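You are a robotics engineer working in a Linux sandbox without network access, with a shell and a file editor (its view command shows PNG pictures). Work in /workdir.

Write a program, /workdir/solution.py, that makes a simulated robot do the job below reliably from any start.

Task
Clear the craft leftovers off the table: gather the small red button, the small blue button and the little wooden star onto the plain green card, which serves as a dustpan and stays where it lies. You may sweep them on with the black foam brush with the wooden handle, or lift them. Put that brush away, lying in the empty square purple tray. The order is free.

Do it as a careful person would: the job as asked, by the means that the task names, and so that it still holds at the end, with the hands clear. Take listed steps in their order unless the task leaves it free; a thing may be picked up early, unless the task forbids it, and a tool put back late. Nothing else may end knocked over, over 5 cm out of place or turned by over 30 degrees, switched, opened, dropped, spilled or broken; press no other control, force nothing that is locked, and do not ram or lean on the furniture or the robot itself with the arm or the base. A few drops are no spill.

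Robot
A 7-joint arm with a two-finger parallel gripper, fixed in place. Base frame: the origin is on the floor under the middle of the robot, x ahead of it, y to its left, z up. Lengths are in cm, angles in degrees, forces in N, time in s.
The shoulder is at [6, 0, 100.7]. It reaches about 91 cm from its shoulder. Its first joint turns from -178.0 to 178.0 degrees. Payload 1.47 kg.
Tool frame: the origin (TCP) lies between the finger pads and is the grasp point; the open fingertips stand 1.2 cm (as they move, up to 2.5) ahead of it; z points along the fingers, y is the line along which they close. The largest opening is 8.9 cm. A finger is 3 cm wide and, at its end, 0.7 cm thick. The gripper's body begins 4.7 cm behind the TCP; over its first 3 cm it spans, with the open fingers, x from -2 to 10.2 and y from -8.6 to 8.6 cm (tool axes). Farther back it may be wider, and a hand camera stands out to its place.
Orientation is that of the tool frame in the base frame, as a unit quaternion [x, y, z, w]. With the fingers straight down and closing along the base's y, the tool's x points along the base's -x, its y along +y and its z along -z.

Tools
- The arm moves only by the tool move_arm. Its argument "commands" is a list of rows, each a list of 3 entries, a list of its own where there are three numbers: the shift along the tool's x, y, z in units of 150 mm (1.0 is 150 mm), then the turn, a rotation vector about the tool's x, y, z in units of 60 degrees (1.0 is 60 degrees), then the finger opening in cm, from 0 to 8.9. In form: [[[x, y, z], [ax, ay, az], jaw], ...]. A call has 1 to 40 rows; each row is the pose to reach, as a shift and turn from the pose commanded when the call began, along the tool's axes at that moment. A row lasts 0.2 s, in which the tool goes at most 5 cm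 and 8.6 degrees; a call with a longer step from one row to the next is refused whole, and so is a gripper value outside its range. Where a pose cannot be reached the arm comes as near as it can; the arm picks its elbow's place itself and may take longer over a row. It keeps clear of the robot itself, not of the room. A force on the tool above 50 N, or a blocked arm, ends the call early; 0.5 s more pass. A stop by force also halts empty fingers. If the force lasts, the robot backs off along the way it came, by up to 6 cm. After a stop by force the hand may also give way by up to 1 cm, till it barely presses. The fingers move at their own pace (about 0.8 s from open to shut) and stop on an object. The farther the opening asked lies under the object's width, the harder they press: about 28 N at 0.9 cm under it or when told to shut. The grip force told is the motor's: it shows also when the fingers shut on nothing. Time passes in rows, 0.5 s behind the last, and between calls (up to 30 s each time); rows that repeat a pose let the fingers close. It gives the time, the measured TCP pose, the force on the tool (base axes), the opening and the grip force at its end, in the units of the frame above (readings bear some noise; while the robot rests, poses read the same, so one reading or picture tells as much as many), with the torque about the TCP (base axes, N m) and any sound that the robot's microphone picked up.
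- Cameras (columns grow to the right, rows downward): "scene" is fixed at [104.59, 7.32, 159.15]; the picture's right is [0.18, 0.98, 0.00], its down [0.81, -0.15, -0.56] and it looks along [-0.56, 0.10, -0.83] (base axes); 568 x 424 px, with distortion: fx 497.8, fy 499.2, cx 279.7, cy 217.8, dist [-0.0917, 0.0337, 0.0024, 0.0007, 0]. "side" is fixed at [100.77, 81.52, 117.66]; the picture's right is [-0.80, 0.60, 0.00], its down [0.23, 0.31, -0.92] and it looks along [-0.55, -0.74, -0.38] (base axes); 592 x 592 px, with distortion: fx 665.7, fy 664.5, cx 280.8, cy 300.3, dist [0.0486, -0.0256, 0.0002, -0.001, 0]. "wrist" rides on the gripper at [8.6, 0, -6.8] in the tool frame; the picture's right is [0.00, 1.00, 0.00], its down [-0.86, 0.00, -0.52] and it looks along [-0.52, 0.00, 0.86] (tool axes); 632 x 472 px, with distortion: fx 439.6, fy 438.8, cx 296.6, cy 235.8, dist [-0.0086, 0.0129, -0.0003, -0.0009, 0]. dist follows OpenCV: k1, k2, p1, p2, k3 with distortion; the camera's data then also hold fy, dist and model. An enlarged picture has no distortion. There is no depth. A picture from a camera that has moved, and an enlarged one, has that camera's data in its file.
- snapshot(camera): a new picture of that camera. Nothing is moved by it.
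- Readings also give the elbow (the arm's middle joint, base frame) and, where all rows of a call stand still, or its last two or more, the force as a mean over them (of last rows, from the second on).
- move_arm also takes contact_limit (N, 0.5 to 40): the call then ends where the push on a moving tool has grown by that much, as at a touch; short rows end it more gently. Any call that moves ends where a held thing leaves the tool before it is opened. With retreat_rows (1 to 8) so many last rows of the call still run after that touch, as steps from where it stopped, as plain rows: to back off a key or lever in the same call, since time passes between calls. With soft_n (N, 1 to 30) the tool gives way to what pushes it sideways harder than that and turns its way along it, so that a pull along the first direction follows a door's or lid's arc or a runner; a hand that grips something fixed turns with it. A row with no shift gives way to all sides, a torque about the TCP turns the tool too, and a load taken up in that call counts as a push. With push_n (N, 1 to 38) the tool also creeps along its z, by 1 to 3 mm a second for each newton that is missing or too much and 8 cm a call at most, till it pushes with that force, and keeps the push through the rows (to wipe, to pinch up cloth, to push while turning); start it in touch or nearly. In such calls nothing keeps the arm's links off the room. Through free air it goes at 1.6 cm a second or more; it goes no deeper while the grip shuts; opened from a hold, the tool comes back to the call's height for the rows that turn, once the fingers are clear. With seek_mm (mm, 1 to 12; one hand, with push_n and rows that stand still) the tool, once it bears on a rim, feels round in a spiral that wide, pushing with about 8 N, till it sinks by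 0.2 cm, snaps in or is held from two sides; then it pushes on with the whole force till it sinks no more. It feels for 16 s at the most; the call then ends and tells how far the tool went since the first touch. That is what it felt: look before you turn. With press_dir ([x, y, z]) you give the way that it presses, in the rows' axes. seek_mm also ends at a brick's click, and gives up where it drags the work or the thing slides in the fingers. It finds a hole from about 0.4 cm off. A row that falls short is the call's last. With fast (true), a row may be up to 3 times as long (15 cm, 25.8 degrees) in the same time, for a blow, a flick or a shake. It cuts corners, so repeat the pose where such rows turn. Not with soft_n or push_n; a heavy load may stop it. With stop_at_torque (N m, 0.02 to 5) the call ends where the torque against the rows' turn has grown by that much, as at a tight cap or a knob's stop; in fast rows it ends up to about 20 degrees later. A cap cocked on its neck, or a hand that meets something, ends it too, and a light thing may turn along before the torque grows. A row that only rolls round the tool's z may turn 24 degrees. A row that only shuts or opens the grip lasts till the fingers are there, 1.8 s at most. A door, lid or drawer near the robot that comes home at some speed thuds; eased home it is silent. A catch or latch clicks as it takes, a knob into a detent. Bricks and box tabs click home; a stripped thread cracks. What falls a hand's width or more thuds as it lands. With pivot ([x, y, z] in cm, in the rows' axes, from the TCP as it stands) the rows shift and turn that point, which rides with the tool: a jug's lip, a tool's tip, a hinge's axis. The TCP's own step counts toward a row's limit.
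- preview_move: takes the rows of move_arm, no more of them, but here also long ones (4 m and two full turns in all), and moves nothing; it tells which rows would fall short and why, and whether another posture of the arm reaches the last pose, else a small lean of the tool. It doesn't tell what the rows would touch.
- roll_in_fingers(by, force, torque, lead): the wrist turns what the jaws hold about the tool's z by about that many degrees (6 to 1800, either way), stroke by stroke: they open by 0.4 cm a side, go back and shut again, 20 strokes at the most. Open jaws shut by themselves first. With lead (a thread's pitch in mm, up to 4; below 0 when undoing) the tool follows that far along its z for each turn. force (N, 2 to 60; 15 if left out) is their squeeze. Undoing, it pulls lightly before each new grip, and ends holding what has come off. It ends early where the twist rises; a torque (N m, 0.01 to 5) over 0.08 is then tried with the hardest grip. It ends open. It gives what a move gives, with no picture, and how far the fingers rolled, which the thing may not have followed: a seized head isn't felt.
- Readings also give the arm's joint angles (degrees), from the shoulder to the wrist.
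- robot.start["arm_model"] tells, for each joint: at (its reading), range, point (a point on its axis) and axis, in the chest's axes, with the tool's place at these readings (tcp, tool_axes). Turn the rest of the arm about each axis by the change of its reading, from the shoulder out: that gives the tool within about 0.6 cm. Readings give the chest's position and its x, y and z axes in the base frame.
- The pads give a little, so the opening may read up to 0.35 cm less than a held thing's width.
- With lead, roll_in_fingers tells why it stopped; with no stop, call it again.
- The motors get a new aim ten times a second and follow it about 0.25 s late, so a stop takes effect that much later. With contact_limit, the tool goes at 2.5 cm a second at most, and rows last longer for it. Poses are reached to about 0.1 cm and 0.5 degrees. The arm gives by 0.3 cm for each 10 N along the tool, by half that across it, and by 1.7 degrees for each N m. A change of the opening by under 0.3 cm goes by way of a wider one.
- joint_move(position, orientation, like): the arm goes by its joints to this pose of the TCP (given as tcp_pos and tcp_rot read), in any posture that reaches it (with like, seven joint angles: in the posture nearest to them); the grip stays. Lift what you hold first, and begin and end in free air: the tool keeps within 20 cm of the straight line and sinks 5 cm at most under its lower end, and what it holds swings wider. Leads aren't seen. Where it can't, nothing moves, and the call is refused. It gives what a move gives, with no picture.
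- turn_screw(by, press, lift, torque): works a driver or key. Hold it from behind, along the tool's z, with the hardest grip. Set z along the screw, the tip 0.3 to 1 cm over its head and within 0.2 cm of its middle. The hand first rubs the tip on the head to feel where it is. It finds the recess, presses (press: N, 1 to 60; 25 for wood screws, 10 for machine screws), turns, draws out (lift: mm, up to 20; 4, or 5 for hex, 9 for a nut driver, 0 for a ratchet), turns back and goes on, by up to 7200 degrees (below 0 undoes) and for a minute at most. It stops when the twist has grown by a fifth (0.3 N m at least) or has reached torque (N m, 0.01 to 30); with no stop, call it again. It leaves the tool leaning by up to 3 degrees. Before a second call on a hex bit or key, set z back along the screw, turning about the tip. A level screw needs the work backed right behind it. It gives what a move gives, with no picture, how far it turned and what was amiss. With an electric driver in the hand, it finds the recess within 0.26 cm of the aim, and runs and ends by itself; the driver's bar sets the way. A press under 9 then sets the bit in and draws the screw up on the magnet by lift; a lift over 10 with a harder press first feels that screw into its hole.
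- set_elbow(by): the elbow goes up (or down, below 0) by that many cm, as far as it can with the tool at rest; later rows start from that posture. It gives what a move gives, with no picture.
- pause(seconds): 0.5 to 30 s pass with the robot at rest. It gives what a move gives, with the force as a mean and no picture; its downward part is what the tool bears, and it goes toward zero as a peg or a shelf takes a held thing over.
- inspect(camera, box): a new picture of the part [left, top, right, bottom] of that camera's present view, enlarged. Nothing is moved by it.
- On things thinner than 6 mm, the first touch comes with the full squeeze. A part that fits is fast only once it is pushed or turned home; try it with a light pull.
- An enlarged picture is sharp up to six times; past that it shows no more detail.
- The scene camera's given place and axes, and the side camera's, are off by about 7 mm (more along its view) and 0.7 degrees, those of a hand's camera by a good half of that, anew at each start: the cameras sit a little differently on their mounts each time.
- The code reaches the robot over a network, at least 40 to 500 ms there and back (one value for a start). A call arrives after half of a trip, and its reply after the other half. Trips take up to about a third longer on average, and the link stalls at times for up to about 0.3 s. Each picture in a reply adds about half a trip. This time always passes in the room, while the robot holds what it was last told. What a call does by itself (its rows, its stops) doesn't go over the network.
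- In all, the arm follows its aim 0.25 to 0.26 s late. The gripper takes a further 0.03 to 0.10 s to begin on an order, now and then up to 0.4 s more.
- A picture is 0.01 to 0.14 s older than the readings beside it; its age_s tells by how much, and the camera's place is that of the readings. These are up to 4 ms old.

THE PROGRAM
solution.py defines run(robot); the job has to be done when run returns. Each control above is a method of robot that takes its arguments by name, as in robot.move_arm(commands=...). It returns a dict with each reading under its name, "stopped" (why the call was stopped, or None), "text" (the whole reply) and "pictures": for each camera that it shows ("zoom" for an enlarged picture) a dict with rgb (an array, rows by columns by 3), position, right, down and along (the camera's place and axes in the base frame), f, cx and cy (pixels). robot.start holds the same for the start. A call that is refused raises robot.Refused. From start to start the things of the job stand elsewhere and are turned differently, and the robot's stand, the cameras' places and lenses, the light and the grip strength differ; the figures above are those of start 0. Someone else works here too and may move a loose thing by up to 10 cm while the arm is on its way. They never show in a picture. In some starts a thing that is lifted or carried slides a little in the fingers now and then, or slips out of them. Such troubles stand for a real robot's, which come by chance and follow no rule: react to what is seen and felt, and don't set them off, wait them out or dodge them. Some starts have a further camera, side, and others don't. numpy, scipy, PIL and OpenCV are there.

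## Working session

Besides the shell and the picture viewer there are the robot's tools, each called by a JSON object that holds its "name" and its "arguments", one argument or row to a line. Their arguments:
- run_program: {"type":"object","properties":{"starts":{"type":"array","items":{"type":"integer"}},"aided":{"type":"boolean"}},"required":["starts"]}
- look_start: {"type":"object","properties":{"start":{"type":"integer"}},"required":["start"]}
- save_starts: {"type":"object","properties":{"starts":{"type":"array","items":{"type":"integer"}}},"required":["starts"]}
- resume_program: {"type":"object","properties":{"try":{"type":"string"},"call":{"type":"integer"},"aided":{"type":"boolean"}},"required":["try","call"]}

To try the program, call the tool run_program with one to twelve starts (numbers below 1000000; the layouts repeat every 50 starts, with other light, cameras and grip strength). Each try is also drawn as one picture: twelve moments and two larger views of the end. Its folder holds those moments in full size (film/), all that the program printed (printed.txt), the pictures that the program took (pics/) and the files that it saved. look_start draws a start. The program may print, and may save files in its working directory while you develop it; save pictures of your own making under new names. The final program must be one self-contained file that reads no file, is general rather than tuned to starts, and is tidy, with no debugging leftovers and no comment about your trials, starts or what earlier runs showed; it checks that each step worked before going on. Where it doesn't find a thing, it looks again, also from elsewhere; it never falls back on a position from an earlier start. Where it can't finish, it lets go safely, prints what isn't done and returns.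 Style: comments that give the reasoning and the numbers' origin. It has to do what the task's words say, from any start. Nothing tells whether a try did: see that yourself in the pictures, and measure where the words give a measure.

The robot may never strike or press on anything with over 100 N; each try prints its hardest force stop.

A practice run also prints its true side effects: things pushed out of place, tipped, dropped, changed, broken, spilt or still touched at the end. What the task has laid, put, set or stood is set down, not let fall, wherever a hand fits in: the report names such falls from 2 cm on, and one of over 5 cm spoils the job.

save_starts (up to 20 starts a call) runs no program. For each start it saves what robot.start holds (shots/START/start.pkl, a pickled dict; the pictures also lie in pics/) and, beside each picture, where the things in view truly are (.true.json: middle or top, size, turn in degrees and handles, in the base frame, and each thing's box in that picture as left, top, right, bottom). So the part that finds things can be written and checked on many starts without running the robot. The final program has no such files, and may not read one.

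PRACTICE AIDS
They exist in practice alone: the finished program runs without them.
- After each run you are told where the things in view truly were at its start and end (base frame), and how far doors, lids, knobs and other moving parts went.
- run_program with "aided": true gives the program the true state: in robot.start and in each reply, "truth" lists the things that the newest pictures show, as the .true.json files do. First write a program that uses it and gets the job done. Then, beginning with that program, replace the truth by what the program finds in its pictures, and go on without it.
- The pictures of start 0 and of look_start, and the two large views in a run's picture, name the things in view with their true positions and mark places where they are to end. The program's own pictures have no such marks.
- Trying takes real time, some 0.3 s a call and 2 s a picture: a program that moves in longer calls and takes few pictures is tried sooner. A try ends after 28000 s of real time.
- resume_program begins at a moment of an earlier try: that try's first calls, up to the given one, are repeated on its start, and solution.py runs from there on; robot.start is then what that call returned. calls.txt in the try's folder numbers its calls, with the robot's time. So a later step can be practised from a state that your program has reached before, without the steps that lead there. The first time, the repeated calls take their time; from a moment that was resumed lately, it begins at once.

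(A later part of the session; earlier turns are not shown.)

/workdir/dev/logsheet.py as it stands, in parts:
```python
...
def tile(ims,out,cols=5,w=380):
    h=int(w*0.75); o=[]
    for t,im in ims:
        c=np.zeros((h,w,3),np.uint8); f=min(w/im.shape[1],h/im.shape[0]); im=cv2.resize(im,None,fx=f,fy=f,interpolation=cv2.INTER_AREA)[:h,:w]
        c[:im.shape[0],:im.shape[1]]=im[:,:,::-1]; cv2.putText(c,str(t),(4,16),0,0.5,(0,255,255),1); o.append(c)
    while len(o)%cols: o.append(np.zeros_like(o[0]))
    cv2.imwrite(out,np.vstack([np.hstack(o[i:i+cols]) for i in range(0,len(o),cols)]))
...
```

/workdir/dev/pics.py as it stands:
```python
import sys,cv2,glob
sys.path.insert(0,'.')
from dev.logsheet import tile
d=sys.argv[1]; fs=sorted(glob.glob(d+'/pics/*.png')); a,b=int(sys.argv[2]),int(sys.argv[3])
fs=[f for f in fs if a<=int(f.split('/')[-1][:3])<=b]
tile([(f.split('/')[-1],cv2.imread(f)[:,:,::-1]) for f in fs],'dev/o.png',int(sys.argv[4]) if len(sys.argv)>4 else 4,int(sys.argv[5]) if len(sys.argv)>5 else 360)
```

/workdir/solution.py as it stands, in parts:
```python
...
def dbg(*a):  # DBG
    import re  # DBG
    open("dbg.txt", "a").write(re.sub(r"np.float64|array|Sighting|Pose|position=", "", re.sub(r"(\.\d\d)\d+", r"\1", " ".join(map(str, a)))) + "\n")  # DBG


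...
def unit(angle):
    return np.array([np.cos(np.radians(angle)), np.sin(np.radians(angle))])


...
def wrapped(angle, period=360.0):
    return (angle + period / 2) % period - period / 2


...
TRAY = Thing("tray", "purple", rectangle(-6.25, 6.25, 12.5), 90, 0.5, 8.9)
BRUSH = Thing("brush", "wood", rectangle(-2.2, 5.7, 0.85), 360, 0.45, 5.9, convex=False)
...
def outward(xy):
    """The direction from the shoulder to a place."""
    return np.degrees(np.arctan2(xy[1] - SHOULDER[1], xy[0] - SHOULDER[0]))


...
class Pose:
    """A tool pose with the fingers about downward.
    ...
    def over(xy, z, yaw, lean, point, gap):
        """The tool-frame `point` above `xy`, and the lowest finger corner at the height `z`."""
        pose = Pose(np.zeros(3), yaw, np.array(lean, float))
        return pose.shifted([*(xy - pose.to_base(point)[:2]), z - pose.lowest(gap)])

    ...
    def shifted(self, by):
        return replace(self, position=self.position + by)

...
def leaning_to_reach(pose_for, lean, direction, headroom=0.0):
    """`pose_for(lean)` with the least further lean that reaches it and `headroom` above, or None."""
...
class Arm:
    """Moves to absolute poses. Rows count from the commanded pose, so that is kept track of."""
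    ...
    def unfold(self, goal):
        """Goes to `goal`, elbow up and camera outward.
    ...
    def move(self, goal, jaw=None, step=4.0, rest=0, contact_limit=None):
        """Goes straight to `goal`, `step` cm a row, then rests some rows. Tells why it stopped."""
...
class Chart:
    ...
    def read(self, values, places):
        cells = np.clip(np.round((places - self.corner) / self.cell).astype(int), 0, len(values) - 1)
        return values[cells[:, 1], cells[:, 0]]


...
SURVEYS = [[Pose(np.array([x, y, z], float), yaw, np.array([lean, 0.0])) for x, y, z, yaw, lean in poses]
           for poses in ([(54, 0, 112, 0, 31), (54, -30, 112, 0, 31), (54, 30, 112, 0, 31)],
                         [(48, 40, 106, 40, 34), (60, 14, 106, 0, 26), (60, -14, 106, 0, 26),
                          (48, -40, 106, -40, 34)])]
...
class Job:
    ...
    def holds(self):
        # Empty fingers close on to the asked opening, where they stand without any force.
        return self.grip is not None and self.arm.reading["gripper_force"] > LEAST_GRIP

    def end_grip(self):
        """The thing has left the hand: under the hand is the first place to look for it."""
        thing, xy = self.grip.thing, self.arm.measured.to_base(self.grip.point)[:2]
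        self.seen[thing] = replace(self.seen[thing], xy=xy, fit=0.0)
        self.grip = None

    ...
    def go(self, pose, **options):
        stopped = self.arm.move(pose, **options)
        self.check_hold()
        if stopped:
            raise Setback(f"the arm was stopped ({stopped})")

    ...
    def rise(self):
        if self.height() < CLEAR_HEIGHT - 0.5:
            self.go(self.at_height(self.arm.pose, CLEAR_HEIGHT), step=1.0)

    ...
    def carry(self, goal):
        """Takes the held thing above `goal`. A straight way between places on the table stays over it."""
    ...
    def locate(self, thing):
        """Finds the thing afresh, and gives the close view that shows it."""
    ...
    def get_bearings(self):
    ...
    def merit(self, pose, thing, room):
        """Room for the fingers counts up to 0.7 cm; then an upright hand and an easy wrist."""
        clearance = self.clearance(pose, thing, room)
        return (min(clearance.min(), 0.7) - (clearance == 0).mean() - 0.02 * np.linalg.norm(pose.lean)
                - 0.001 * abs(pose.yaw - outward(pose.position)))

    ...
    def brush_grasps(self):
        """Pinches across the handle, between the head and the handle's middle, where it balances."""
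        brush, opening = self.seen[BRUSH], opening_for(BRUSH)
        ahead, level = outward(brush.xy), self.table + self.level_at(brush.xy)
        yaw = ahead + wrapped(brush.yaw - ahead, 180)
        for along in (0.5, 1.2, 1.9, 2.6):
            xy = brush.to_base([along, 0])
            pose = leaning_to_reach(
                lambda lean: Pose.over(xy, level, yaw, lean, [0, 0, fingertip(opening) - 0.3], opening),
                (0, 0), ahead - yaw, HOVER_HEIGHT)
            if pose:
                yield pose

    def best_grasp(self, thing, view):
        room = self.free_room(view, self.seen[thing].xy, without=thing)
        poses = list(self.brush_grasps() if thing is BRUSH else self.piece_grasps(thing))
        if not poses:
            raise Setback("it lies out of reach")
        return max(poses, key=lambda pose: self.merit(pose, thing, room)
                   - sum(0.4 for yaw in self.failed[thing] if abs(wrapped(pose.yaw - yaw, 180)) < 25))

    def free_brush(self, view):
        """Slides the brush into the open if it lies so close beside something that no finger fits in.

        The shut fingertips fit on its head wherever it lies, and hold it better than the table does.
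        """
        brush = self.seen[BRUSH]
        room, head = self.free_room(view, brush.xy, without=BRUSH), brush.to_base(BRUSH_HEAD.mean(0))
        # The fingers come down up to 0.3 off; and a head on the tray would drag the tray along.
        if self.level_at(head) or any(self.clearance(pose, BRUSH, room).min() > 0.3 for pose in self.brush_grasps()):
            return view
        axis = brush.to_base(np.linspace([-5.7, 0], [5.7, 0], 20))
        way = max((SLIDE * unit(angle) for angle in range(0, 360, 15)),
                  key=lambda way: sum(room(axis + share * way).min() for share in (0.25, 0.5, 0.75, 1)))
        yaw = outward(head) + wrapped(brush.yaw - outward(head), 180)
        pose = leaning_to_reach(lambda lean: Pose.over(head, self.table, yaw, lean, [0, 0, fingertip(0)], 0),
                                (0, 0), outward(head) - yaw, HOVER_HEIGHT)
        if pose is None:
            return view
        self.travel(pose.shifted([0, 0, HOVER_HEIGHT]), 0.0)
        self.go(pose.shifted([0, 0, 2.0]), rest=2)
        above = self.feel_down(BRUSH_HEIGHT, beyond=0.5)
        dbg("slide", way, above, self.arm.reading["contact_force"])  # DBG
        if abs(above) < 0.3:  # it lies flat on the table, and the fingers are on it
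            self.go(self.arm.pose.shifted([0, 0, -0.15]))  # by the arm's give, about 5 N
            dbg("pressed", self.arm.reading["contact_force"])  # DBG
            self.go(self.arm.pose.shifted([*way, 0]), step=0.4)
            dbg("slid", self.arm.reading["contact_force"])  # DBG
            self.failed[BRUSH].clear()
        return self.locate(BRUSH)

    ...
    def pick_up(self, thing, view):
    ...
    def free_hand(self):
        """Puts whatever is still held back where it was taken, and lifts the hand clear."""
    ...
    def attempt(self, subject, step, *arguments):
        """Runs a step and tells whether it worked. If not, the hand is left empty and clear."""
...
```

View /workdir/runs/021_start104/film.png

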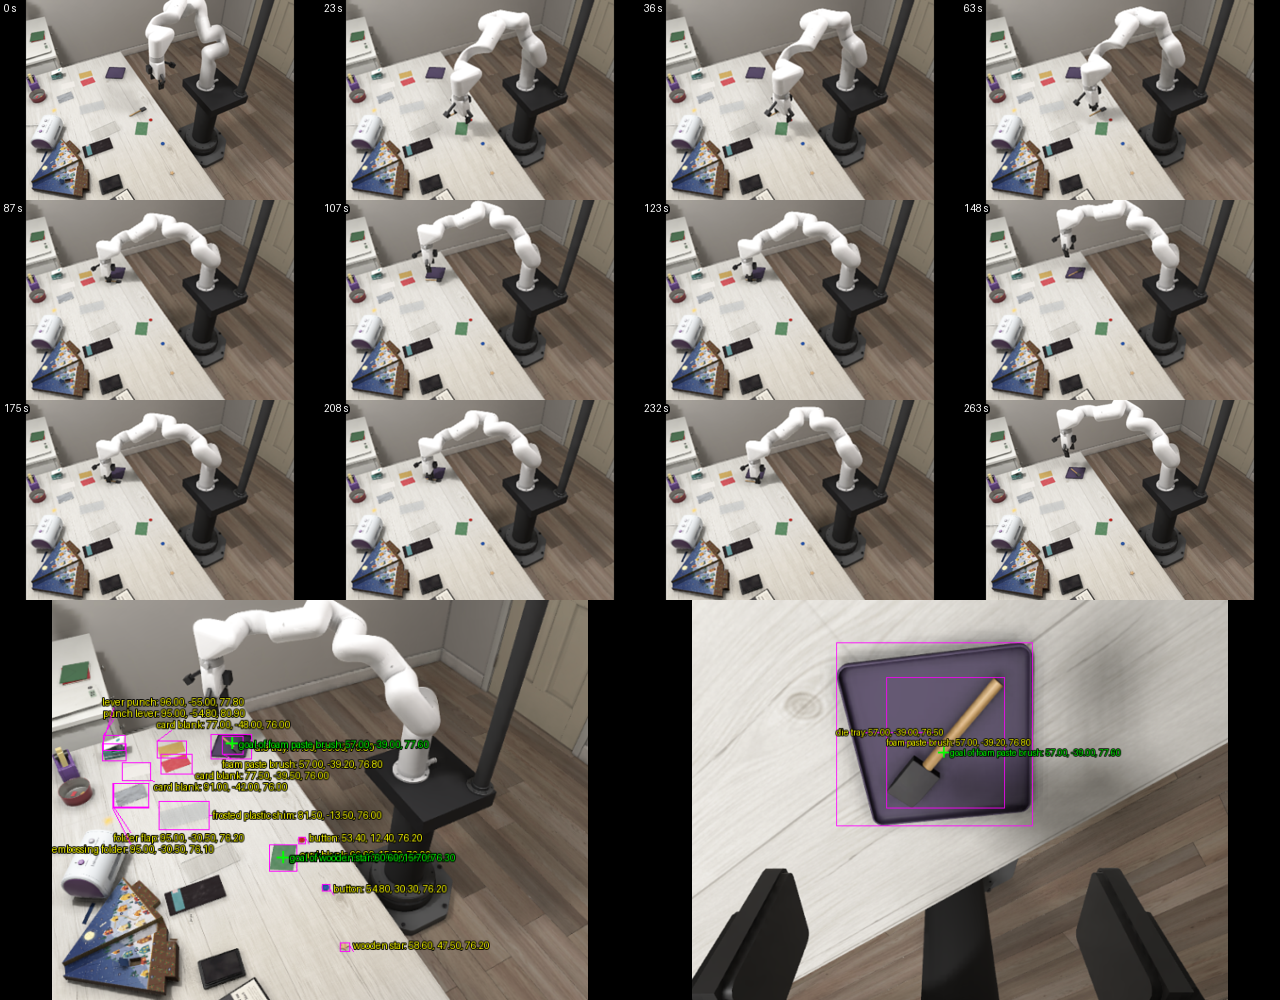

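```bash
cd /workdir && python3 - <<'EOF'
s = open('dev/solution_v6.py').read()
def rep(a, b, n=1):
    global s
    assert s.count(a) == n, (s.count(a), a)
    s = s.replace(a, b)
rep('''        """Pinches across the handle, between the head and the handle's middle, where it balances."""''',
    '''        """Pinches across the handle, from beside the head, where it balances, to its end."""''')
rep('''        for along in (0.5, 1.2, 1.9, 2.6):
''', '''        for along in np.linspace(0.5, 4.1, 7):
''')
rep('''        return max(poses, key=lambda pose: self.merit(pose, thing, room)
''', '''        # Other things being equal: near the thing's middle, and not from a side that has failed.
        return max(poses, key=lambda pose: self.merit(pose, thing, room)
                   - 0.01 * np.linalg.norm(pose.position[:2] - self.seen[thing].xy)
''')
open('dev/solution_v7.py', 'w').write(s)
EOF
cat > dev/inject_straddle.py <<'EOF'


# ---- staging (development only): let the brush go just above the tray's wall, then fetch it
def run(robot):
    job = Job(robot)
    job.arm.unfold(SURVEYS[0][0])
    job.get_bearings()
    rng = np.random.default_rng(int(abs(robot.start["tcp_pos"][0]) * 1000 + abs(robot.start["tcp_pos"][1]) * 77))
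    for case in range(4):
        job.locate(TRAY)
        out, slant = rng.uniform(-2.5, 2.5), rng.choice([0, 15, 30, 45, 70, 90]) * rng.choice([-1, 1]) + rng.choice([0, 180])
        for _ in range(3):
            try:
                job.pick_up(BRUSH, job.locate(BRUSH))
                tray = job.seen[TRAY]
                normal = max(tray.yaw + np.arange(0, 360, 90), key=lambda a: unit(a)[1])
                xy = tray.xy + (6.1 + out) * unit(normal)
                yaw = outward(xy) + wrapped(normal + 90 + slant - job.grip.twist - outward(xy))
                if abs(yaw - outward(xy)) > 100:
                    yaw = outward(xy) + wrapped(yaw - outward(xy), 180)
                pose = leaning_to_reach(lambda lean: Pose.over(xy, job.table, yaw, lean, job.grip.point, job.arm.gap), (0, 0), outward(xy) - yaw, 2)
                job.carry(pose); job.go(job.arm.pose.shifted([0, 0, -0.5])); job.end_grip(); job.go(job.arm.pose, jaw=2.5, rest=3); job.rise()
                break
            except Setback as e:
                print("  staging setback", e); job.free_hand()
        print("case", case, "out", round(out, 1), "slant", slant); dbg("CASE", case, out, slant)
        job.failed[BRUSH] = []
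        for k in range(6):
            if job.attempt("brush", job.put_away, BRUSH):
                print("fetched in turn", k + 1); break
        job.failed[BRUSH] = []
EOF
cat dev/solution_v7.py dev/inject_straddle.py > solution.py
```

```text
(no output)
```

{"name": "run_program", "arguments": {
  "starts": [101,105,106,109,113,116]
}}

```text
start 101: the program ran to its end; ended at 526 s after 292 calls; force stops 0; side effects: none; picture: runs/022_start101/film.png
truly, at the start (base frame, cm): button middle [68.9, 40.5, 76.2], turned -98.0 degrees; card blank middle [54.0, 18.7, 76.0], turned 59.0 degrees; button middle [67.3, -9.7, 76.2], turned -100.0 degrees; wooden star middle [68.5, 6.3, 76.2], turned -30.0 degrees; foam paste brush middle [55.5, -27.6, 76.4], turned 136.0 degrees; die tray middle [49.4, -7.5, 76.5], turned -2.0 degrees
truly, at the end (base frame, cm): button middle [68.9, 40.5, 76.2], turned -98.0 degrees; card blank middle [54.0, 18.7, 76.0], turned 59.0 degrees; button middle [67.3, -9.7, 76.2], turned -100.0 degrees; wooden star middle [68.5, 6.3, 76.2], turned -30.0 degrees; foam paste brush middle [49.6, -7.4, 76.8], turned 135.0 degrees; die tray middle [49.9, -7.5, 76.5], turned -2.0 degrees; cutting plate middle [79.5, 3.1, 76.1], turned -85.0 degrees; frosted plastic shim middle [81.5, -18.5, 76.0], turned -97.0 degrees; magnetic sheet middle [86.7, 12.0, 76.3], turned -93.0 degrees; cutting plate middle [86.7, 12.0, 76.1], turned -93.0 degrees
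truly, parts that move: torn end flap turns from 75 (shut) to 0 (open) degrees: -0 at the start, -0 to -0 on the way, -0 at the end; calendar door turns from 0 (shut) to 115 (open) degrees: 7 at the start, 7 to 7 on the way, 7 at the end; folder flap turns from 0 (shut) to 165 (open) degrees: -0.2 at the start, -0.2 to -0.2 on the way, -0.2 at the end
case 0 out 2.4 slant 195
fetched in turn 1
case 1 out 1.9 slant 45
Setback (brush): a finger stopped 0.9 cm above the ground.
Setback (brush): a finger stopped 1.0 cm above the ground.
Setback (brush): a finger stopped 1.0 cm above the ground.
Setback (brush): a finger stopped 1.0 cm above the ground.
Setback (brush): a finger stopped 0.9 cm above the ground.
Setback (brush): a finger stopped 0.9 cm above the ground.
  staging setback a finger stopped 0.9 cm above the ground
  staging setback a finger stopped 0.9 cm above the ground
case 2 out 1.8 slant 180
fetched in turn 1
case 3 out -1.6 slant -45
Setback (brush): a finger stopped 0.6 cm above the ground.
Setback (brush): a finger stopped 0.6 cm above the ground.
fetched in turn 3

start 105: the program ran to its end; ended at 319 s after 160 calls; force stops 0; side effects: die tray was pushed out of place; picture: runs/022_start105/film.png
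truly, at the start (base frame, cm): button middle [68.8, -2.5, 76.2], turned 169.0 degrees; card blank middle [59.2, 10.7, 76.0], turned -161.0 degrees; button middle [75.3, 5.0, 76.2], turned 9.0 degrees; wooden star middle [71.6, 7.0, 76.2], turned 35.0 degrees; foam paste brush middle [57.9, -2.9, 76.4], turned 101.0 degrees; die tray middle [70.1, -14.3, 76.5], turned -179.0 degrees
truly, at the end (base frame, cm): button middle [68.8, -2.5, 76.2], turned 169.0 degrees; card blank middle [59.2, 10.7, 76.0], turned -161.0 degrees; button middle [75.3, 5.0, 76.2], turned 9.0 degrees; wooden star middle [71.6, 7.0, 76.2], turned 35.0 degrees; foam paste brush middle [76.8, -17.3, 76.8], turned -57.0 degrees; die tray middle [76.5, -16.6, 76.5], turned 165.0 degrees; frosted plastic shim middle [89.2, -24.7, 76.0], turned -103.0 degrees; cutting plate middle [84.5, -1.9, 76.1], turned -85.0 degrees; magnetic sheet middle [91.7, 7.0, 76.3], turned -93.0 degrees; cutting plate middle [91.7, 7.0, 76.1], turned -93.0 degrees; piece of tape middle [96.2, 3.7, 76.5], turned -93.0 degrees; card strip middle [96.2, 6.6, 76.5], turned -93.0 degrees; calendar door middle [103.5, 1.5, 77.7], turned to -0.0 degrees (shut 0.0, open 115.0); bare clear stamp middle [94.6, 13.1, 76.1], turned -104.0 degrees; calendar door middle [108.1, -1.0, 77.7], turned to -0.0 degrees (shut 0.0, open 115.0); calendar door middle [106.3, 3.5, 77.8], turned to 3.0 degrees (shut 0.0, open 115.0)
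truly, parts that move: torn end flap turns from 75 (shut) to 0 (open) degrees: -0 at the start, -0 to -0 on the way, -0 at the end; calendar door turns from 0 (shut) to 115 (open) degrees: 7 at the start, 7 to 7 on the way, 7 at the end; calendar door turns from 0 (shut) to 115 (open) degrees: -0 at the start, -0 to -0 on the way, -0 at the end; calendar door turns from 0 (shut) to 115 (open) degrees: -0 at the start, -0 to -0 on the way, -0 at the end; calendar door turns from 0 (shut) to 115 (open) degrees: 3 at the start, 3 to 3 on the way, 3 at the end; calendar door turns from 0 (shut) to 115 (open) degrees: -0 at the start, -0 to -0 on the way, -0 at the end
case 0 out -0.6 slant -90
fetched in turn 1
case 1 out -1.9 slant 270
fetched in turn 1
case 2 out -1.5 slant 195
fetched in turn 1
case 3 out -1.7 slant -45
fetched in turn 1

start 106: the program ran to its end; ended at 505 s after 326 calls; force stops 0; side effects: none; picture: runs/022_start106/film.png
truly, at the start (base frame, cm): button middle [63.3, 30.3, 76.2], turned 64.0 degrees; card blank middle [63.5, 13.2, 76.0], turned -75.0 degrees; button middle [50.7, 17.2, 76.2], turned -69.0 degrees; wooden star middle [59.0, 7.0, 76.2], turned 73.0 degrees; foam paste brush middle [44.8, 5.9, 76.4], turned 26.0 degrees; die tray middle [57.2, -20.4, 76.5], turned -102.0 degrees; card front middle [71.0, 51.5, 76.0], turned -87.0 degrees; ink pad lid middle [80.0, 39.5, 76.6], turned -81.0 degrees; ink pad middle [82.0, 29.7, 76.7], turned -96.0 degrees
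truly, at the end (base frame, cm): button middle [63.3, 30.3, 76.2], turned 64.0 degrees; card blank middle [63.6, 13.2, 76.0], turned -75.0 degrees; button middle [50.7, 17.2, 76.2], turned -69.0 degrees; wooden star middle [59.0, 7.0, 76.2], turned 73.0 degrees; foam paste brush middle [58.9, -14.5, 76.8], turned -7.0 degrees; die tray middle [58.1, -19.0, 76.5], turned -101.0 degrees; frosted plastic shim middle [76.5, -23.5, 76.0], turned -97.0 degrees; cutting plate middle [74.5, -1.9, 76.1], turned -85.0 degrees; magnetic sheet middle [81.7, 7.0, 76.3], turned -93.0 degrees; cutting plate middle [81.7, 7.0, 76.1], turned -93.0 degrees; piece of tape middle [86.2, 3.7, 76.5], turned -93.0 degrees; card strip middle [86.2, 6.6, 76.5], turned -93.0 degrees; bare clear stamp middle [84.6, 13.1, 76.1], turned -104.0 degrees; calendar door middle [93.5, 1.5, 77.7], turned to -0.0 degrees (shut 0.0, open 115.0); calendar door middle [98.1, -0.9, 77.7], turned to -0.0 degrees (shut 0.0, open 115.0); calendar door middle [96.3, 3.5, 77.8], turned to 3.0 degrees (shut 0.0, open 115.0)
truly, parts that move: torn end flap turns from 75 (shut) to 0 (open) degrees: -0 at the start, -0 to -0 on the way, -0 at the end; calendar door turns from 0 (shut) to 115 (open) degrees: 7 at the start, -0 to 7 on the way, -0 at the end; calendar door turns from 0 (shut) to 115 (open) degrees: 7 at the start, 7 to 7 on the way, 7 at the end; calendar door turns from 0 (shut) to 115 (open) degrees: -0 at the start, -0 to -0 on the way, -0 at the end; calendar door turns from 0 (shut) to 115 (open) degrees: -0 at the start, -0 to -0 on the way, -0 at the end; calendar door turns from 0 (shut) to 115 (open) degrees: -0 at the start, -0 to -0 on the way, -0 at the end; calendar door turns from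 0 (shut) to 115 (open) degrees: 3 at the start, 3 to 3 on the way, 3 at the end; calendar door turns from 0 (shut) to 115 (open) degrees: -0 at the start, -0 to -0 on the way, -0 at the end
  staging setback it slipped out of the fingers
case 0 out 0.6 slant -45
Setback (brush): a finger stopped 0.4 cm above the ground.
Setback (brush): a finger stopped 1.0 cm above the ground.
fetched in turn 3
case 1 out -0.7 slant -70
fetched in turn 1
case 2 out -1.5 slant 0
Setback (brush): a finger stopped 0.6 cm above the ground.
Setback (brush): a finger stopped 0.6 cm above the ground.
Setback (brush): the fingers shut to 0.3 cm with 1 N, and so not on it.
Setback (brush): the fingers shut to 0.2 cm with 2 N, and so not on it.
Setback (brush): it slipped out of the fingers.
fetched in turn 6
  staging setback a finger stopped 0.6 cm above the ground
  staging setback a finger stopped 0.6 cm above the ground
  staging setback the fingers shut to 0.1 cm with 1 N, and so not on it
case 3 out 0.9 slant 165
Setback (brush): a finger stopped 0.6 cm above the ground.
Setback (brush): a finger stopped 0.6 cm above the ground.
Setback (brush): the fingers shut to 0.2 cm with 2 N, and so not on it.
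Setback (brush): the fingers shut to 0.4 cm with 1 N, and so not on it.
Setback (brush): it slipped out of the fingers.
Setback (brush): the fingers shut to 0.0 cm with 0 N, and so not on it.

start 109: the program ran to its end; ended at 528 s after 259 calls; force stops 0; side effects: none; picture: runs/022_start109/film.png
truly, at the start (base frame, cm): button middle [60.3, 13.9, 76.2], turned 44.0 degrees; card blank middle [55.3, 25.8, 76.0], turned -88.0 degrees; button middle [63.7, 17.3, 76.2], turned 133.0 degrees; wooden star middle [42.7, 12.7, 76.2], turned -139.0 degrees; foam paste brush middle [54.7, 4.4, 76.4], turned -164.0 degrees; die tray middle [57.1, -13.2, 76.5], turned 115.0 degrees; cutting plate middle [74.5, 3.1, 76.1], turned -85.0 degrees
truly, at the end (base frame, cm): button middle [60.3, 13.9, 76.2], turned 44.0 degrees; card blank middle [55.3, 25.8, 76.0], turned -88.0 degrees; button middle [63.7, 17.3, 76.2], turned 133.0 degrees; wooden star middle [42.7, 12.7, 76.2], turned -139.0 degrees; foam paste brush middle [57.1, -13.5, 76.8], turned -113.0 degrees; die tray middle [57.4, -13.3, 76.5], turned 115.0 degrees; frosted plastic shim middle [76.5, -18.5, 76.0], turned -97.0 degrees; cutting plate middle [74.5, 3.1, 76.1], turned -85.0 degrees; card blank middle [72.5, -44.5, 76.0], turned -86.0 degrees; magnetic sheet middle [81.7, 12.0, 76.3], turned -93.0 degrees; cutting plate middle [81.7, 12.0, 76.1], turned -93.0 degrees; folded tape end middle [86.2, 8.1, 76.4], turned to -0.1 degrees (shut 0.0, open 90.0); piece of tape middle [86.2, 8.7, 76.5], turned -93.0 degrees; card strip middle [86.2, 11.6, 76.5], turned -93.0 degrees; bare clear stamp middle [84.6, 18.1, 76.1], turned -104.0 degrees
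truly, parts that move: folded tape end turns from 0 (shut) to 90 (open) degrees: -0.1 at the start, -0.1 to -0.1 on the way, -0.1 at the end
case 0 out -2.4 slant 45
fetched in turn 1
case 1 out -2.5 slant 180
fetched in turn 1
case 2 out -0.7 slant 110
fetched in turn 1
case 3 out 1.5 slant 45
Setback (brush): a finger stopped 1.0 cm above the ground.
Setback (brush): a finger stopped 1.0 cm above the ground.
Setback (brush): a finger stopped 1.0 cm above the ground.
Setback (brush): a finger stopped 1.0 cm above the ground.
Setback (brush): a finger stopped 1.0 cm above the ground.
fetched in turn 6

start 113: the program ran to its end; ended at 618 s after 337 calls; force stops 0; side effects: none; picture: runs/022_start113/film.png
truly, at the start (base frame, cm): button middle [53.5, 2.2, 76.2], turned 79.0 degrees; card blank middle [65.2, 22.5, 76.0], turned 67.0 degrees; button middle [57.0, 5.5, 76.2], turned 122.0 degrees; wooden star middle [61.1, 35.7, 76.2], turned -166.0 degrees; foam paste brush middle [55.0, -7.9, 76.4], turned -114.0 degrees; die tray middle [47.2, -29.6, 76.5], turned 101.0 degrees; frosted plastic shim middle [76.5, -18.5, 76.0], turned -97.0 degrees; cutting plate middle [74.5, 3.1, 76.1], turned -85.0 degrees; card blank middle [72.5, -44.5, 76.0], turned -86.0 degrees
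truly, at the end (base frame, cm): button middle [53.5, 2.2, 76.2], turned 79.0 degrees; card blank middle [65.2, 22.5, 76.0], turned 67.0 degrees; button middle [57.0, 5.5, 76.2], turned 122.0 degrees; wooden star middle [61.1, 35.7, 76.2], turned -166.0 degrees; foam paste brush middle [47.5, -29.7, 76.8], turned -129.0 degrees; die tray middle [47.8, -29.8, 76.5], turned 99.0 degrees; card blank middle [72.5, -44.5, 76.0], turned -86.0 degrees; frosted plastic shim middle [76.5, -18.5, 76.0], turned -97.0 degrees; card blank middle [72.0, -53.0, 76.0], turned -93.0 degrees
truly, parts that move: torn end flap turns from 75 (shut) to 0 (open) degrees: -0 at the start, -0 to -0 on the way, -0 at the end; calendar door turns from 0 (shut) to 115 (open) degrees: 7 at the start, -0 to 7 on the way, -0 at the end; folded tape end turns from 0 (shut) to 90 (open) degrees: -0.1 at the start, -0.1 to -0.1 on the way, -0.1 at the end
case 0 out -0.6 slant 250
fetched in turn 1
case 1 out 1.0 slant 210
Setback (brush): a finger stopped 0.9 cm above the ground.
Setback (brush): a finger stopped 0.9 cm above the ground.
Setback (brush): a finger stopped 0.9 cm above the ground.
Setback (brush): a finger stopped 0.9 cm above the ground.
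fetched in turn 5
case 2 out 1.4 slant 165
Setback (brush): a finger stopped 0.9 cm above the ground.
fetched in turn 2
case 3 out 1.9 slant 45
Setback (brush): a finger stopped 0.9 cm above the ground.
Setback (brush): a finger stopped 0.9 cm above the ground.
Setback (brush): a finger stopped 0.9 cm above the ground.
Setback (brush): a finger stopped 0.9 cm above the ground.
fetched in turn 5

start 116: the program ran to its end; ended at 375 s after 211 calls; force stops 0; side effects: none; picture: runs/022_start116/film.png
truly, at the start (base frame, cm): button middle [68.3, 13.1, 76.2], turned 158.0 degrees; card blank middle [58.0, 4.5, 76.0], turned 64.0 degrees; button middle [66.3, 25.9, 76.2], turned -151.0 degrees; wooden star middle [50.2, 13.7, 76.2], turned 167.0 degrees; foam paste brush middle [57.0, -11.9, 76.4], turned -4.0 degrees; die tray middle [63.6, -26.5, 76.5], turned 7.0 degrees
truly, at the end (base frame, cm): button middle [68.3, 13.1, 76.2], turned 158.0 degrees; card blank middle [58.0, 4.5, 76.0], turned 64.0 degrees; button middle [66.3, 25.9, 76.2], turned -151.0 degrees; wooden star middle [50.2, 13.7, 76.2], turned 167.0 degrees; foam paste brush middle [63.9, -26.9, 76.8], turned 143.0 degrees; die tray middle [64.1, -27.2, 76.5], turned 7.0 degrees; frosted plastic shim middle [81.5, -23.5, 76.0], turned -97.0 degrees; card blank middle [77.5, -49.5, 76.0], turned -86.0 degrees; cutting plate middle [79.5, -1.9, 76.1], turned -85.0 degrees; folder flap middle [95.0, -40.5, 76.2], turned to -0.2 degrees (shut 0.0, open 165.0); embossing folder middle [95.0, -40.5, 76.1], turned -85.0 degrees; card blank middle [77.0, -58.0, 76.0], turned -93.0 degrees; card blank middle [91.0, -52.0, 76.0], turned -96.0 degrees; piece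 of tape middle [91.2, 3.7, 76.5], turned -93.0 degrees; reverse button middle [107.2, -14.3, 86.8], slid to -0.0 (shut 0.0, open 0.2); magnetic sheet middle [86.7, 7.0, 76.3], turned -93.0 degrees
truly, parts that move: torn end flap turns from 75 (shut) to 0 (open) degrees: -0 at the start, -0 to -0 on the way, -0 at the end; calendar door turns from 0 (shut) to 115 (open) degrees: -0 at the start, -0 to 7 on the way, -0 at the end; folder flap turns from 0 (shut) to 165 (open) degrees: -0.2 at the start, -0.2 to -0.2 on the way, -0.2 at the end; reverse button slides from 0 (shut) to 2 (open) mm: -0 at the start, -0 to -0 on the way, -0 at the end
case 0 out -1.0 slant 180
Setback (brush): a finger stopped 0.6 cm above the ground.
fetched in turn 2
case 1 out -2.2 slant 250
fetched in turn 1
case 2 out 1.3 slant 210
Setback (brush): a finger stopped 1.0 cm above the ground.
Setback (brush): a finger stopped 0.9 cm above the ground.
fetched in turn 3
case 3 out -1.8 slant -70
fetched in turn 1
```

```bash
cd /workdir && grep -v '^look' runs/022_start105/dbg.txt | cut -c1-210 | tail -n +5; ls runs/022_start105/pics | grep png | tr '\n' ' '
```

```text
hover brush (xy=([57.88, -2.74]), yaw=100.5, fit=0.86, shown=1.0) [0.02 0.08] (([57.77, -2.33, 78.54]), yaw=(-78.99), lean=([0., 0.]))
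touch -0.02 [ 0.11  0.04 -0.02]
not recognised brush []
shut 0.87 8.0 -0.00
CASE 0 -0.62 -90
hover brush (xy=([69.75, -6.82]), yaw=91.5, fit=0.82, shown=1.0) [0.11 0.16] (([69.63, -6.48, 78.54]), yaw=(-87.5), lean=([0., 0.]))
touch -0.02 [ 0.03 -0.21 -0.02]
not recognised brush []
shut 0.82 21.0 -0.02
land (xy=([ 76.42, -16.55]), yaw=75.5, fit=0.98, shown=0.71) [ 76.22 -16.21  76.93] (([ 75.92, -15.86,  78.96]), yaw=(-58.73), lean=([2.08, 2.09]))
agreement 0.93 1.92
release 0.00 0.82 21.3
confirm brush (xy=([ 76.31, -16.33]), yaw=120.5, fit=0.87, shown=1.0) True
hover brush (xy=([ 76.28, -16.26]), yaw=121.0, fit=0.87, shown=0.93) [0.05 0.01] (([ 74.76, -13.77,  78.89]), yaw=(-59.5), lean=([0., 0.]))
touch 0.02 [-0.06 -0.11  0.03]
shut 0.84 21.2 0.39
CASE 1 -1.86 270
hover brush (xy=([ 77.75, -12.42]), yaw=74.5, fit=0.80, shown=0.96) [ 0.23 -0.  ] (([78.2 , -8.38, 79.06]), yaw=(76.99), lean=([ 0.33, -5.99]))
touch -0.38 [-0.02 -0.02 -0.38]
not recognised brush []
shut 0.84 8.2 0.04
land (xy=([ 76.66, -16.6 ]), yaw=75.5, fit=0.98, shown=1.0) [ 77.   -16.39  76.97] (([ 80.06, -13.96,  79.17]), yaw=(32.74), lean=([  5.24, -11.07]))
agreement 0.96 2.36
release -0.04 0.84 8.8
confirm brush (xy=([ 76.75, -16.39]), yaw=32.0, fit=0.85, shown=1.0) True
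hover brush (xy=([ 76.86, -16.4 ]), yaw=32.0, fit=0.87, shown=0.96) [0.11 0.05] (([ 76.94, -16.13,  79.11]), yaw=(32.00), lean=([ 4.24, -4.25]))
touch 0.00 [ 0.05 -0.01  0.01]
not recognised brush [(xy=([ 76.61, -16.63]), yaw=31.5, fit=0.51, shown=0.86)]
shut 0.84 20.3 0.44
CASE 2 -1.48 195
hover brush (xy=([ 76.78, -17.  ]), yaw=31.0, fit=0.85, shown=1.0) [-0.71 -4.92] (([ 77.77, -12.05,  79.06]), yaw=(-0.50), lean=([ 5.92, -0.95]))
hover brush (xy=([ 76.64, -17.12]), yaw=31.0, fit=0.88, shown=0.91) [-0.14 -0.13] (([ 76.98, -16.68,  79.11]), yaw=(31.00), lean=([ 4.28, -4.21]))
touch 0.00 [ 0.06  0.01 -0.  ]
not recognised brush [(xy=([ 76.52, -17.21]), yaw=31.5, fit=0.54, shown=0.88)]
shut 0.85 9.6 0.42
land (xy=([ 76.27, -16.66]), yaw=75.0, fit=0.98, shown=1.0) [ 76.62 -16.46  76.73] (([ 76.88, -16.11,  79.05]), yaw=(29.91), lean=([ 4.23, -4.19]))
agreement 0.96 2.09
release 0.06 0.85 9.3
confirm brush (xy=([ 76.67, -16.39]), yaw=29.5, fit=0.87, shown=1.0) True
hover brush (xy=([ 76.62, -16.52]), yaw=30.0, fit=0.88, shown=0.91) [-0.02 -0.03] (([ 76.85, -16.19,  79.11]), yaw=(29.5), lean=([ 4.41, -4.06]))
touch -0.00 [-0.05 -0.04 -0.  ]
not recognised brush [(xy=([ 76.52, -16.62]), yaw=30.0, fit=0.55, shown=0.90)]
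shut 0.84 20.0 0.41
CASE 3 -1.74 -45
hover brush (xy=([ 76.3, -12.2]), yaw=303.0, fit=0.82, shown=0.99) [-0.03  0.41] (([ 77.1 , -13.98,  79.08]), yaw=(-55.50), lean=([3.51, 3.56]))
touch 0.01 [0.03 0.04 0.01]
not recognised brush [(xy=([ 76.47, -12.45]), yaw=304.0, fit=0.55, shown=0.82)]
shut 0.85 8.5 0.43
land (xy=([ 76.29, -16.64]), yaw=75.0, fit=0.98, shown=1.0) [ 76.49 -16.98  76.74] (([ 77.11, -18.37,  79.08]), yaw=(-58.33), lean=([4.88, 4.99]))
agreement 0.95 2.22
release -0.00 0.85 8.3
confirm brush (xy=([ 76.71, -17.27]), yaw=303.0, fit=0.88, shown=1.0) True
000_scene.png 000_side.png 000_wrist.png 003_wrist.png 006_wrist.png 008_wrist.png 011_wrist.png 020_wrist.png 022_wrist.png 025_wrist.png 027_wrist.png 030_wrist.png 032_wrist.png 035_wrist.png 039_wrist.png 049_wrist.png 052_wrist.png 054_wrist.png 059_wrist.png 064_wrist.png 072_wrist.png 074_wrist.png 076_wrist.png 079_wrist.png 082_wrist.png 092_wrist.png 095_wrist.png 097_wrist.png 101_wrist.png 106_wrist.png 113_wrist.png 115_wrist.png 117_wrist.png 120_wrist.png 123_wrist.png 132_wrist.png 135_wrist.png 137_wrist.png 139_wrist.png 143_wrist.png 147_wrist.png 154_wrist.png 156_wrist.png 158_wrist.png 161_wrist.png 164_wrist.png 173_wrist.png 175_wrist.png 177_wrist.png 181_wrist.png 185_wrist.png 192_wrist.png 
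```

View /workdir/runs/022_start105/film.png

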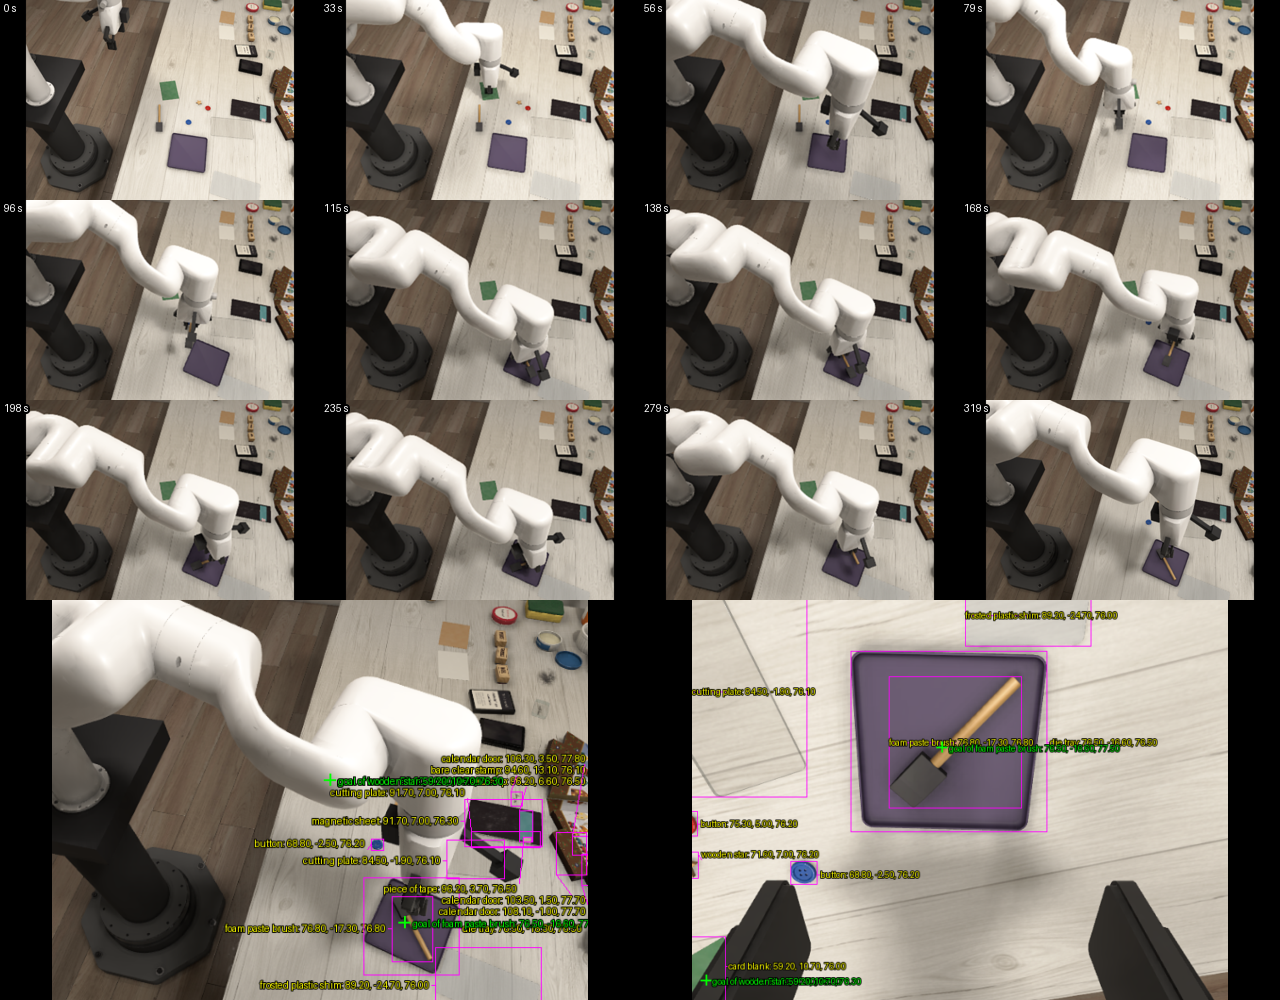

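```bash
cd /workdir && ls runs/022_start105/film; sed -n 22,50p runs/022_start105/calls.txt; sed -n 10,26p runs/022_start105/dbg.txt | cut -c1-200; python3 - <<'EOF'
import sys,cv2,glob
sys.path.insert(0,'.')
from dev.logsheet import tile
fs=sorted(glob.glob('runs/022_start105/film/*'))[3:5]+['runs/022_start105/pics/%03d_wrist.png'%i for i in (39,49,52,54)]
tile([(f.split('/')[-1],cv2.imread(f)[:,:,::-1]) for f in fs],'dev/o.png',3,560)
EOF
```

```text
00_0s.png
01_33s.png
02_56s.png
03_79s.png
04_96s.png
05_115s.png
06_138s.png
07_168s.png
08_198s.png
09_235s.png
10_279s.png
11_319s.png
22 50.2 s snapshot
23 56.0 s move_arm
24 56.3 s snapshot
25 58.9 s move_arm
26 59.1 s snapshot
27 64.8 s move_arm
28 65.0 s snapshot
29 68.8 s move_arm
30 72.3 s move_arm
31 72.6 s snapshot
32 76.8 s move_arm
33 78.4 s move_arm
34 80.4 s move_arm
35 81.4 s move_arm
36 83.4 s move_arm
37 84.8 s move_arm
38 88.0 s move_arm
39 88.2 s snapshot
40 90.2 s move_arm
41 90.5 s snapshot
42 95.1 s move_arm
43 95.3 s snapshot
44 98.0 s move_arm
45 101.8 s move_arm
46 102.1 s snapshot
47 106.5 s move_arm
48 108.1 s move_arm
49 109.9 s move_arm
50 110.2 s snapshot
look 50.0 [58.97, 8.22, 84.14] [0.70, 0.71, -0.00, 0.00] 8.87 None [-15.3, 23.4, 26.4, 110.7, -13.7, 49.1, -72.7]
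mount [-0.1  -0.25  0.23  0.05 -0.44  0.13] 0.02
edge (([1., 0.]), (49.19))
look 56.0 [71.6, -15.22, 94.33] [0.99, -0.11, 0.00, 0.00] 8.87 None [-14.5, 45.7, 2.8, 54.6, -2.1, 79.7, 0.8]
look 58.9 [57.3, -3.28, 89.68] [0.99, -0.03, 0.00, -0.00] 8.87 None [-10.2, 12.6, 6.9, 113.4, -1.7, 54.0, 1.3]
look 64.8 [57.89, -2.39, 82.97] [0.77, -0.63, -0.00, 0.00] 1.91 None [-0.1, 19.7, -2.7, 115.5, 1.3, 45.1, 75.6]
hover brush (xy=([57.88, -2.74]), yaw=100.5, fit=0.86, shown=1.0) [0.02 0.08] (([57.77, -2.33, 78.54]), yaw=(-78.99), lean=([0., 0.]))
touch -0.02 [ 0.11  0.04 -0.02]
look 72.3 [57.9, -2.21, 78.52] [0.77, -0.63, 0.0, -0.00] 1.91 None [-0.1, 24.5, -2.5, 117.0, 1.9, 38.5, 75.2]
not recognised brush []
shut 0.87 8.0 -0.00
CASE 0 -0.62 -90
look 88.0 [71.83, -14.73, 94.05] [0.99, -0.11, -0.00, 0.0] 8.88 None [-16.0, 46.5, 6.6, 53.8, -4.9, 80.1, 2.2]
look 90.2 [69.65, -8.16, 89.27] [0.99, -0.06, -0.00, 0.00] 8.88 None [-12.9, 38.2, 8.2, 75.6, -5.7, 66.7, 3.3]
look 95.1 [69.54, -6.63, 82.95] [0.72, -0.69, -0.00, 0.00] 1.97 None [-2.8, 41.3, -4.3, 80.8, 3.4, 58.2, 79.5]
hover brush (xy=([69.75, -6.82]), yaw=91.5, fit=0.82, shown=1.0) [0.11 0.16] (([69.63, -6.48, 78.54]), yaw=(-87.5), lean=([0., 0.]))
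touch -0.02 [ 0.03 -0.21 -0.02]
```

View /workdir/dev/o.png

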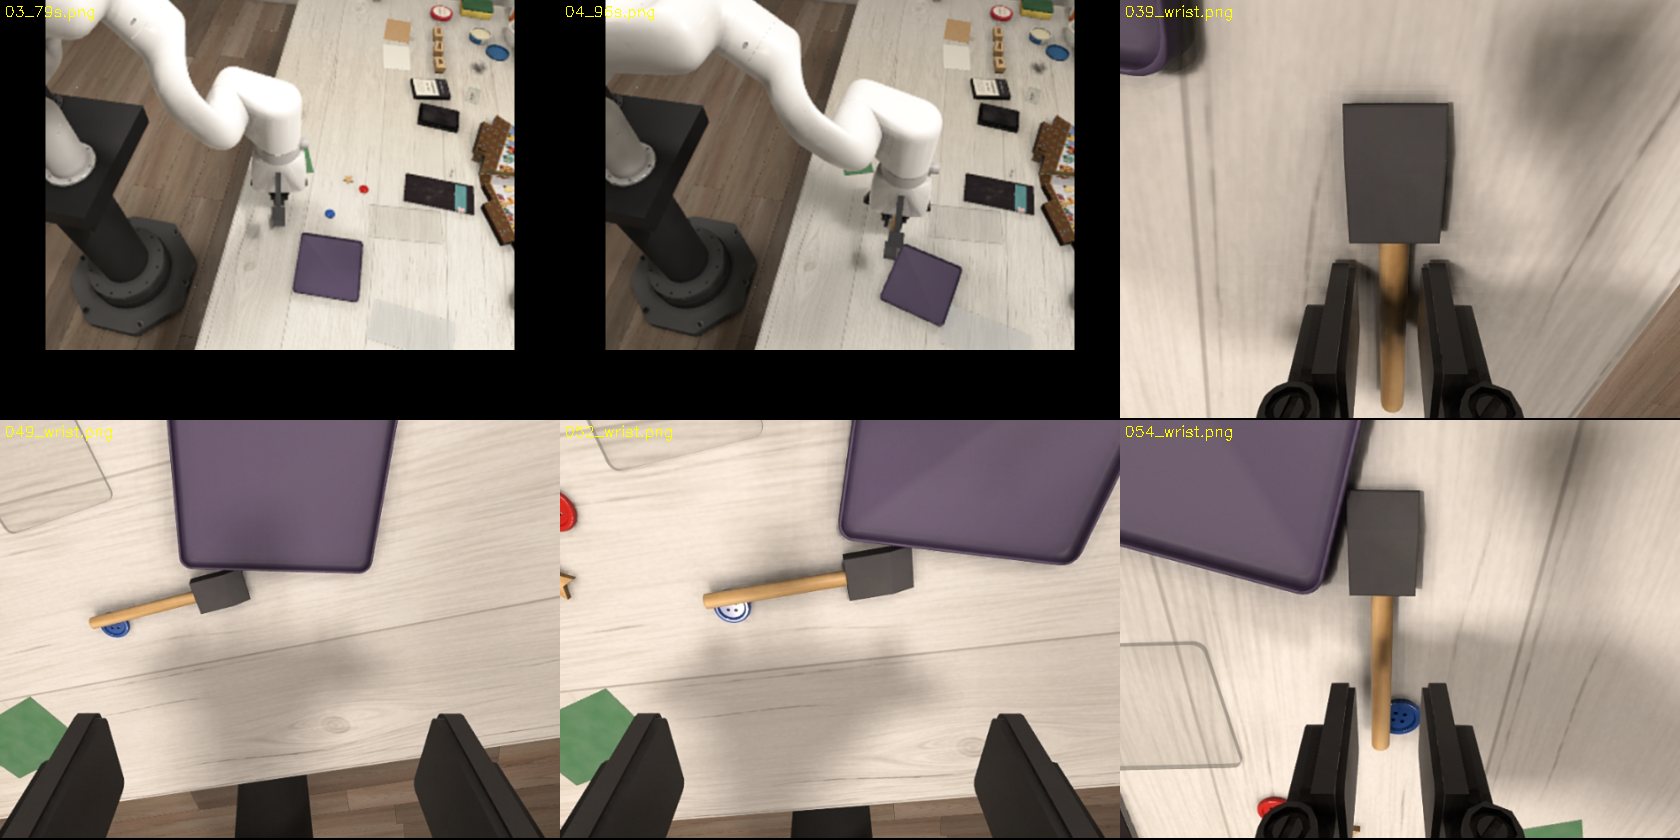

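```bash
cd /workdir && cat > dev/inject_droop.py <<'EOF'


def run(robot):
    arm = Arm(robot)
    arm.jaw = 0.5
    def shot(tag):
        r = robot.snapshot(camera="wrist")
        print(tag, arm.reading["clock"], arm.reading["tcp_pos"], arm.gap, arm.reading["gripper_force"], arm.reading["contact_force"])
    shot("shut")
    arm.move(arm.pose.shifted([0, 0, 1.9]), step=0.5); shot("lifted")
    arm.move(arm.pose, rest=10); shot("2 s")
    arm.move(arm.pose.shifted([0, 10, 0]), step=3); shot("moved")
    arm.move(replace(arm.pose.shifted([-3, -10, 0]), yaw=arm.pose.yaw + 40), step=3); shot("turned")
    arm.move(arm.pose.shifted([0, 0, 4]), step=1, rest=20); shot("high")
EOF
cat dev/solution_v7.py dev/inject_droop.py > solution.py
```

```text
(no output)
```

{"name": "resume_program", "arguments": {
  "try": "runs/022_start105",
  "call": 32
}}

```text
start 105: the program ran to its end; ended at 91 s after 11 calls; force stops 0; side effects: none; picture: runs/023_start105/film.png
truly, at the start (base frame, cm): button middle [68.8, -2.5, 76.2], turned 169.0 degrees; card blank middle [59.2, 10.7, 76.0], turned -161.0 degrees; button middle [75.3, 5.0, 76.2], turned 9.0 degrees; wooden star middle [71.6, 7.0, 76.2], turned 35.0 degrees; foam paste brush middle [57.9, -2.9, 76.4], turned 101.0 degrees; die tray middle [70.1, -14.3, 76.5], turned -179.0 degrees
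truly, at the end (base frame, cm): button middle [68.8, -2.5, 76.2], turned 169.0 degrees; card blank middle [59.2, 10.7, 76.0], turned -161.0 degrees; button middle [75.3, 5.0, 76.2], turned 9.0 degrees; wooden star middle [71.6, 7.0, 76.2], turned 35.0 degrees; foam paste brush middle [58.6, -1.1, 76.4], turned 108.0 degrees; die tray middle [70.1, -14.3, 76.5], turned -179.0 degrees; cutting plate middle [84.5, -1.9, 76.1], turned -85.0 degrees; magnetic sheet middle [91.7, 7.0, 76.3], turned -93.0 degrees; cutting plate middle [91.7, 7.0, 76.1], turned -93.0 degrees; bare clear stamp middle [94.6, 13.1, 76.1], turned -104.0 degrees; card strip middle [96.2, 6.6, 76.5], turned -93.0 degrees; piece of tape middle [96.2, 3.7, 76.5], turned -93.0 degrees; ink pad middle [92.0, 29.7, 76.7], turned -96.0 degrees; frosted plastic shim middle [86.5, -23.5, 76.0], turned -97.0 degrees; torn end flap middle [100.4, 18.2, 76.7], turned to -0.0 degrees (shut 75.0, open 0.0)
truly, parts that move: torn end flap turns from 75 (shut) to 0 (open) degrees: -0 at the start, -0 to -0 on the way, -0 at the end; calendar door turns from 0 (shut) to 115 (open) degrees: 7 at the start, 7 to 7 on the way, 7 at the end; calendar door turns from 0 (shut) to 115 (open) degrees: -0 at the start, -0 to -0 on the way, -0 at the end; calendar door turns from 0 (shut) to 115 (open) degrees: -0 at the start, -0 to -0 on the way, -0 at the end; calendar door turns from 0 (shut) to 115 (open) degrees: 3 at the start, 3 to 3 on the way, 3 at the end
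shut 75.0 [57.91, -2.28, 78.53] 0.84 8.8 [-0.3, 0.4, 0.1]
lifted 77.0 [57.88, -2.25, 80.43] 0.84 8.7 [0.2, 1.3, -1.0]
2 s 80.5 [57.87, -2.24, 80.41] 0.84 8.7 [-0.2, -0.6, 0.1]
moved 82.5 [57.81, 7.76, 80.42] 0.44 0.0 [0.4, -0.3, -0.5]
turned 83.9 [57.84, 7.78, 80.42] 0.44 0.1 [1.7, -0.4, 0.6]
high 90.0 [57.72, 7.68, 84.38] 0.44 0.1 [-0.6, 0.1, 0.3]
```

```bash
cd /workdir && ls runs/023_start105/pics | grep png | tr '\n' ' '; python3 dev/pics.py runs/023_start105 1 99 3 560
```

```text
042_wrist.png 045_wrist.png 047_wrist.png 050_wrist.png 052_wrist.png 055_wrist.png 
```

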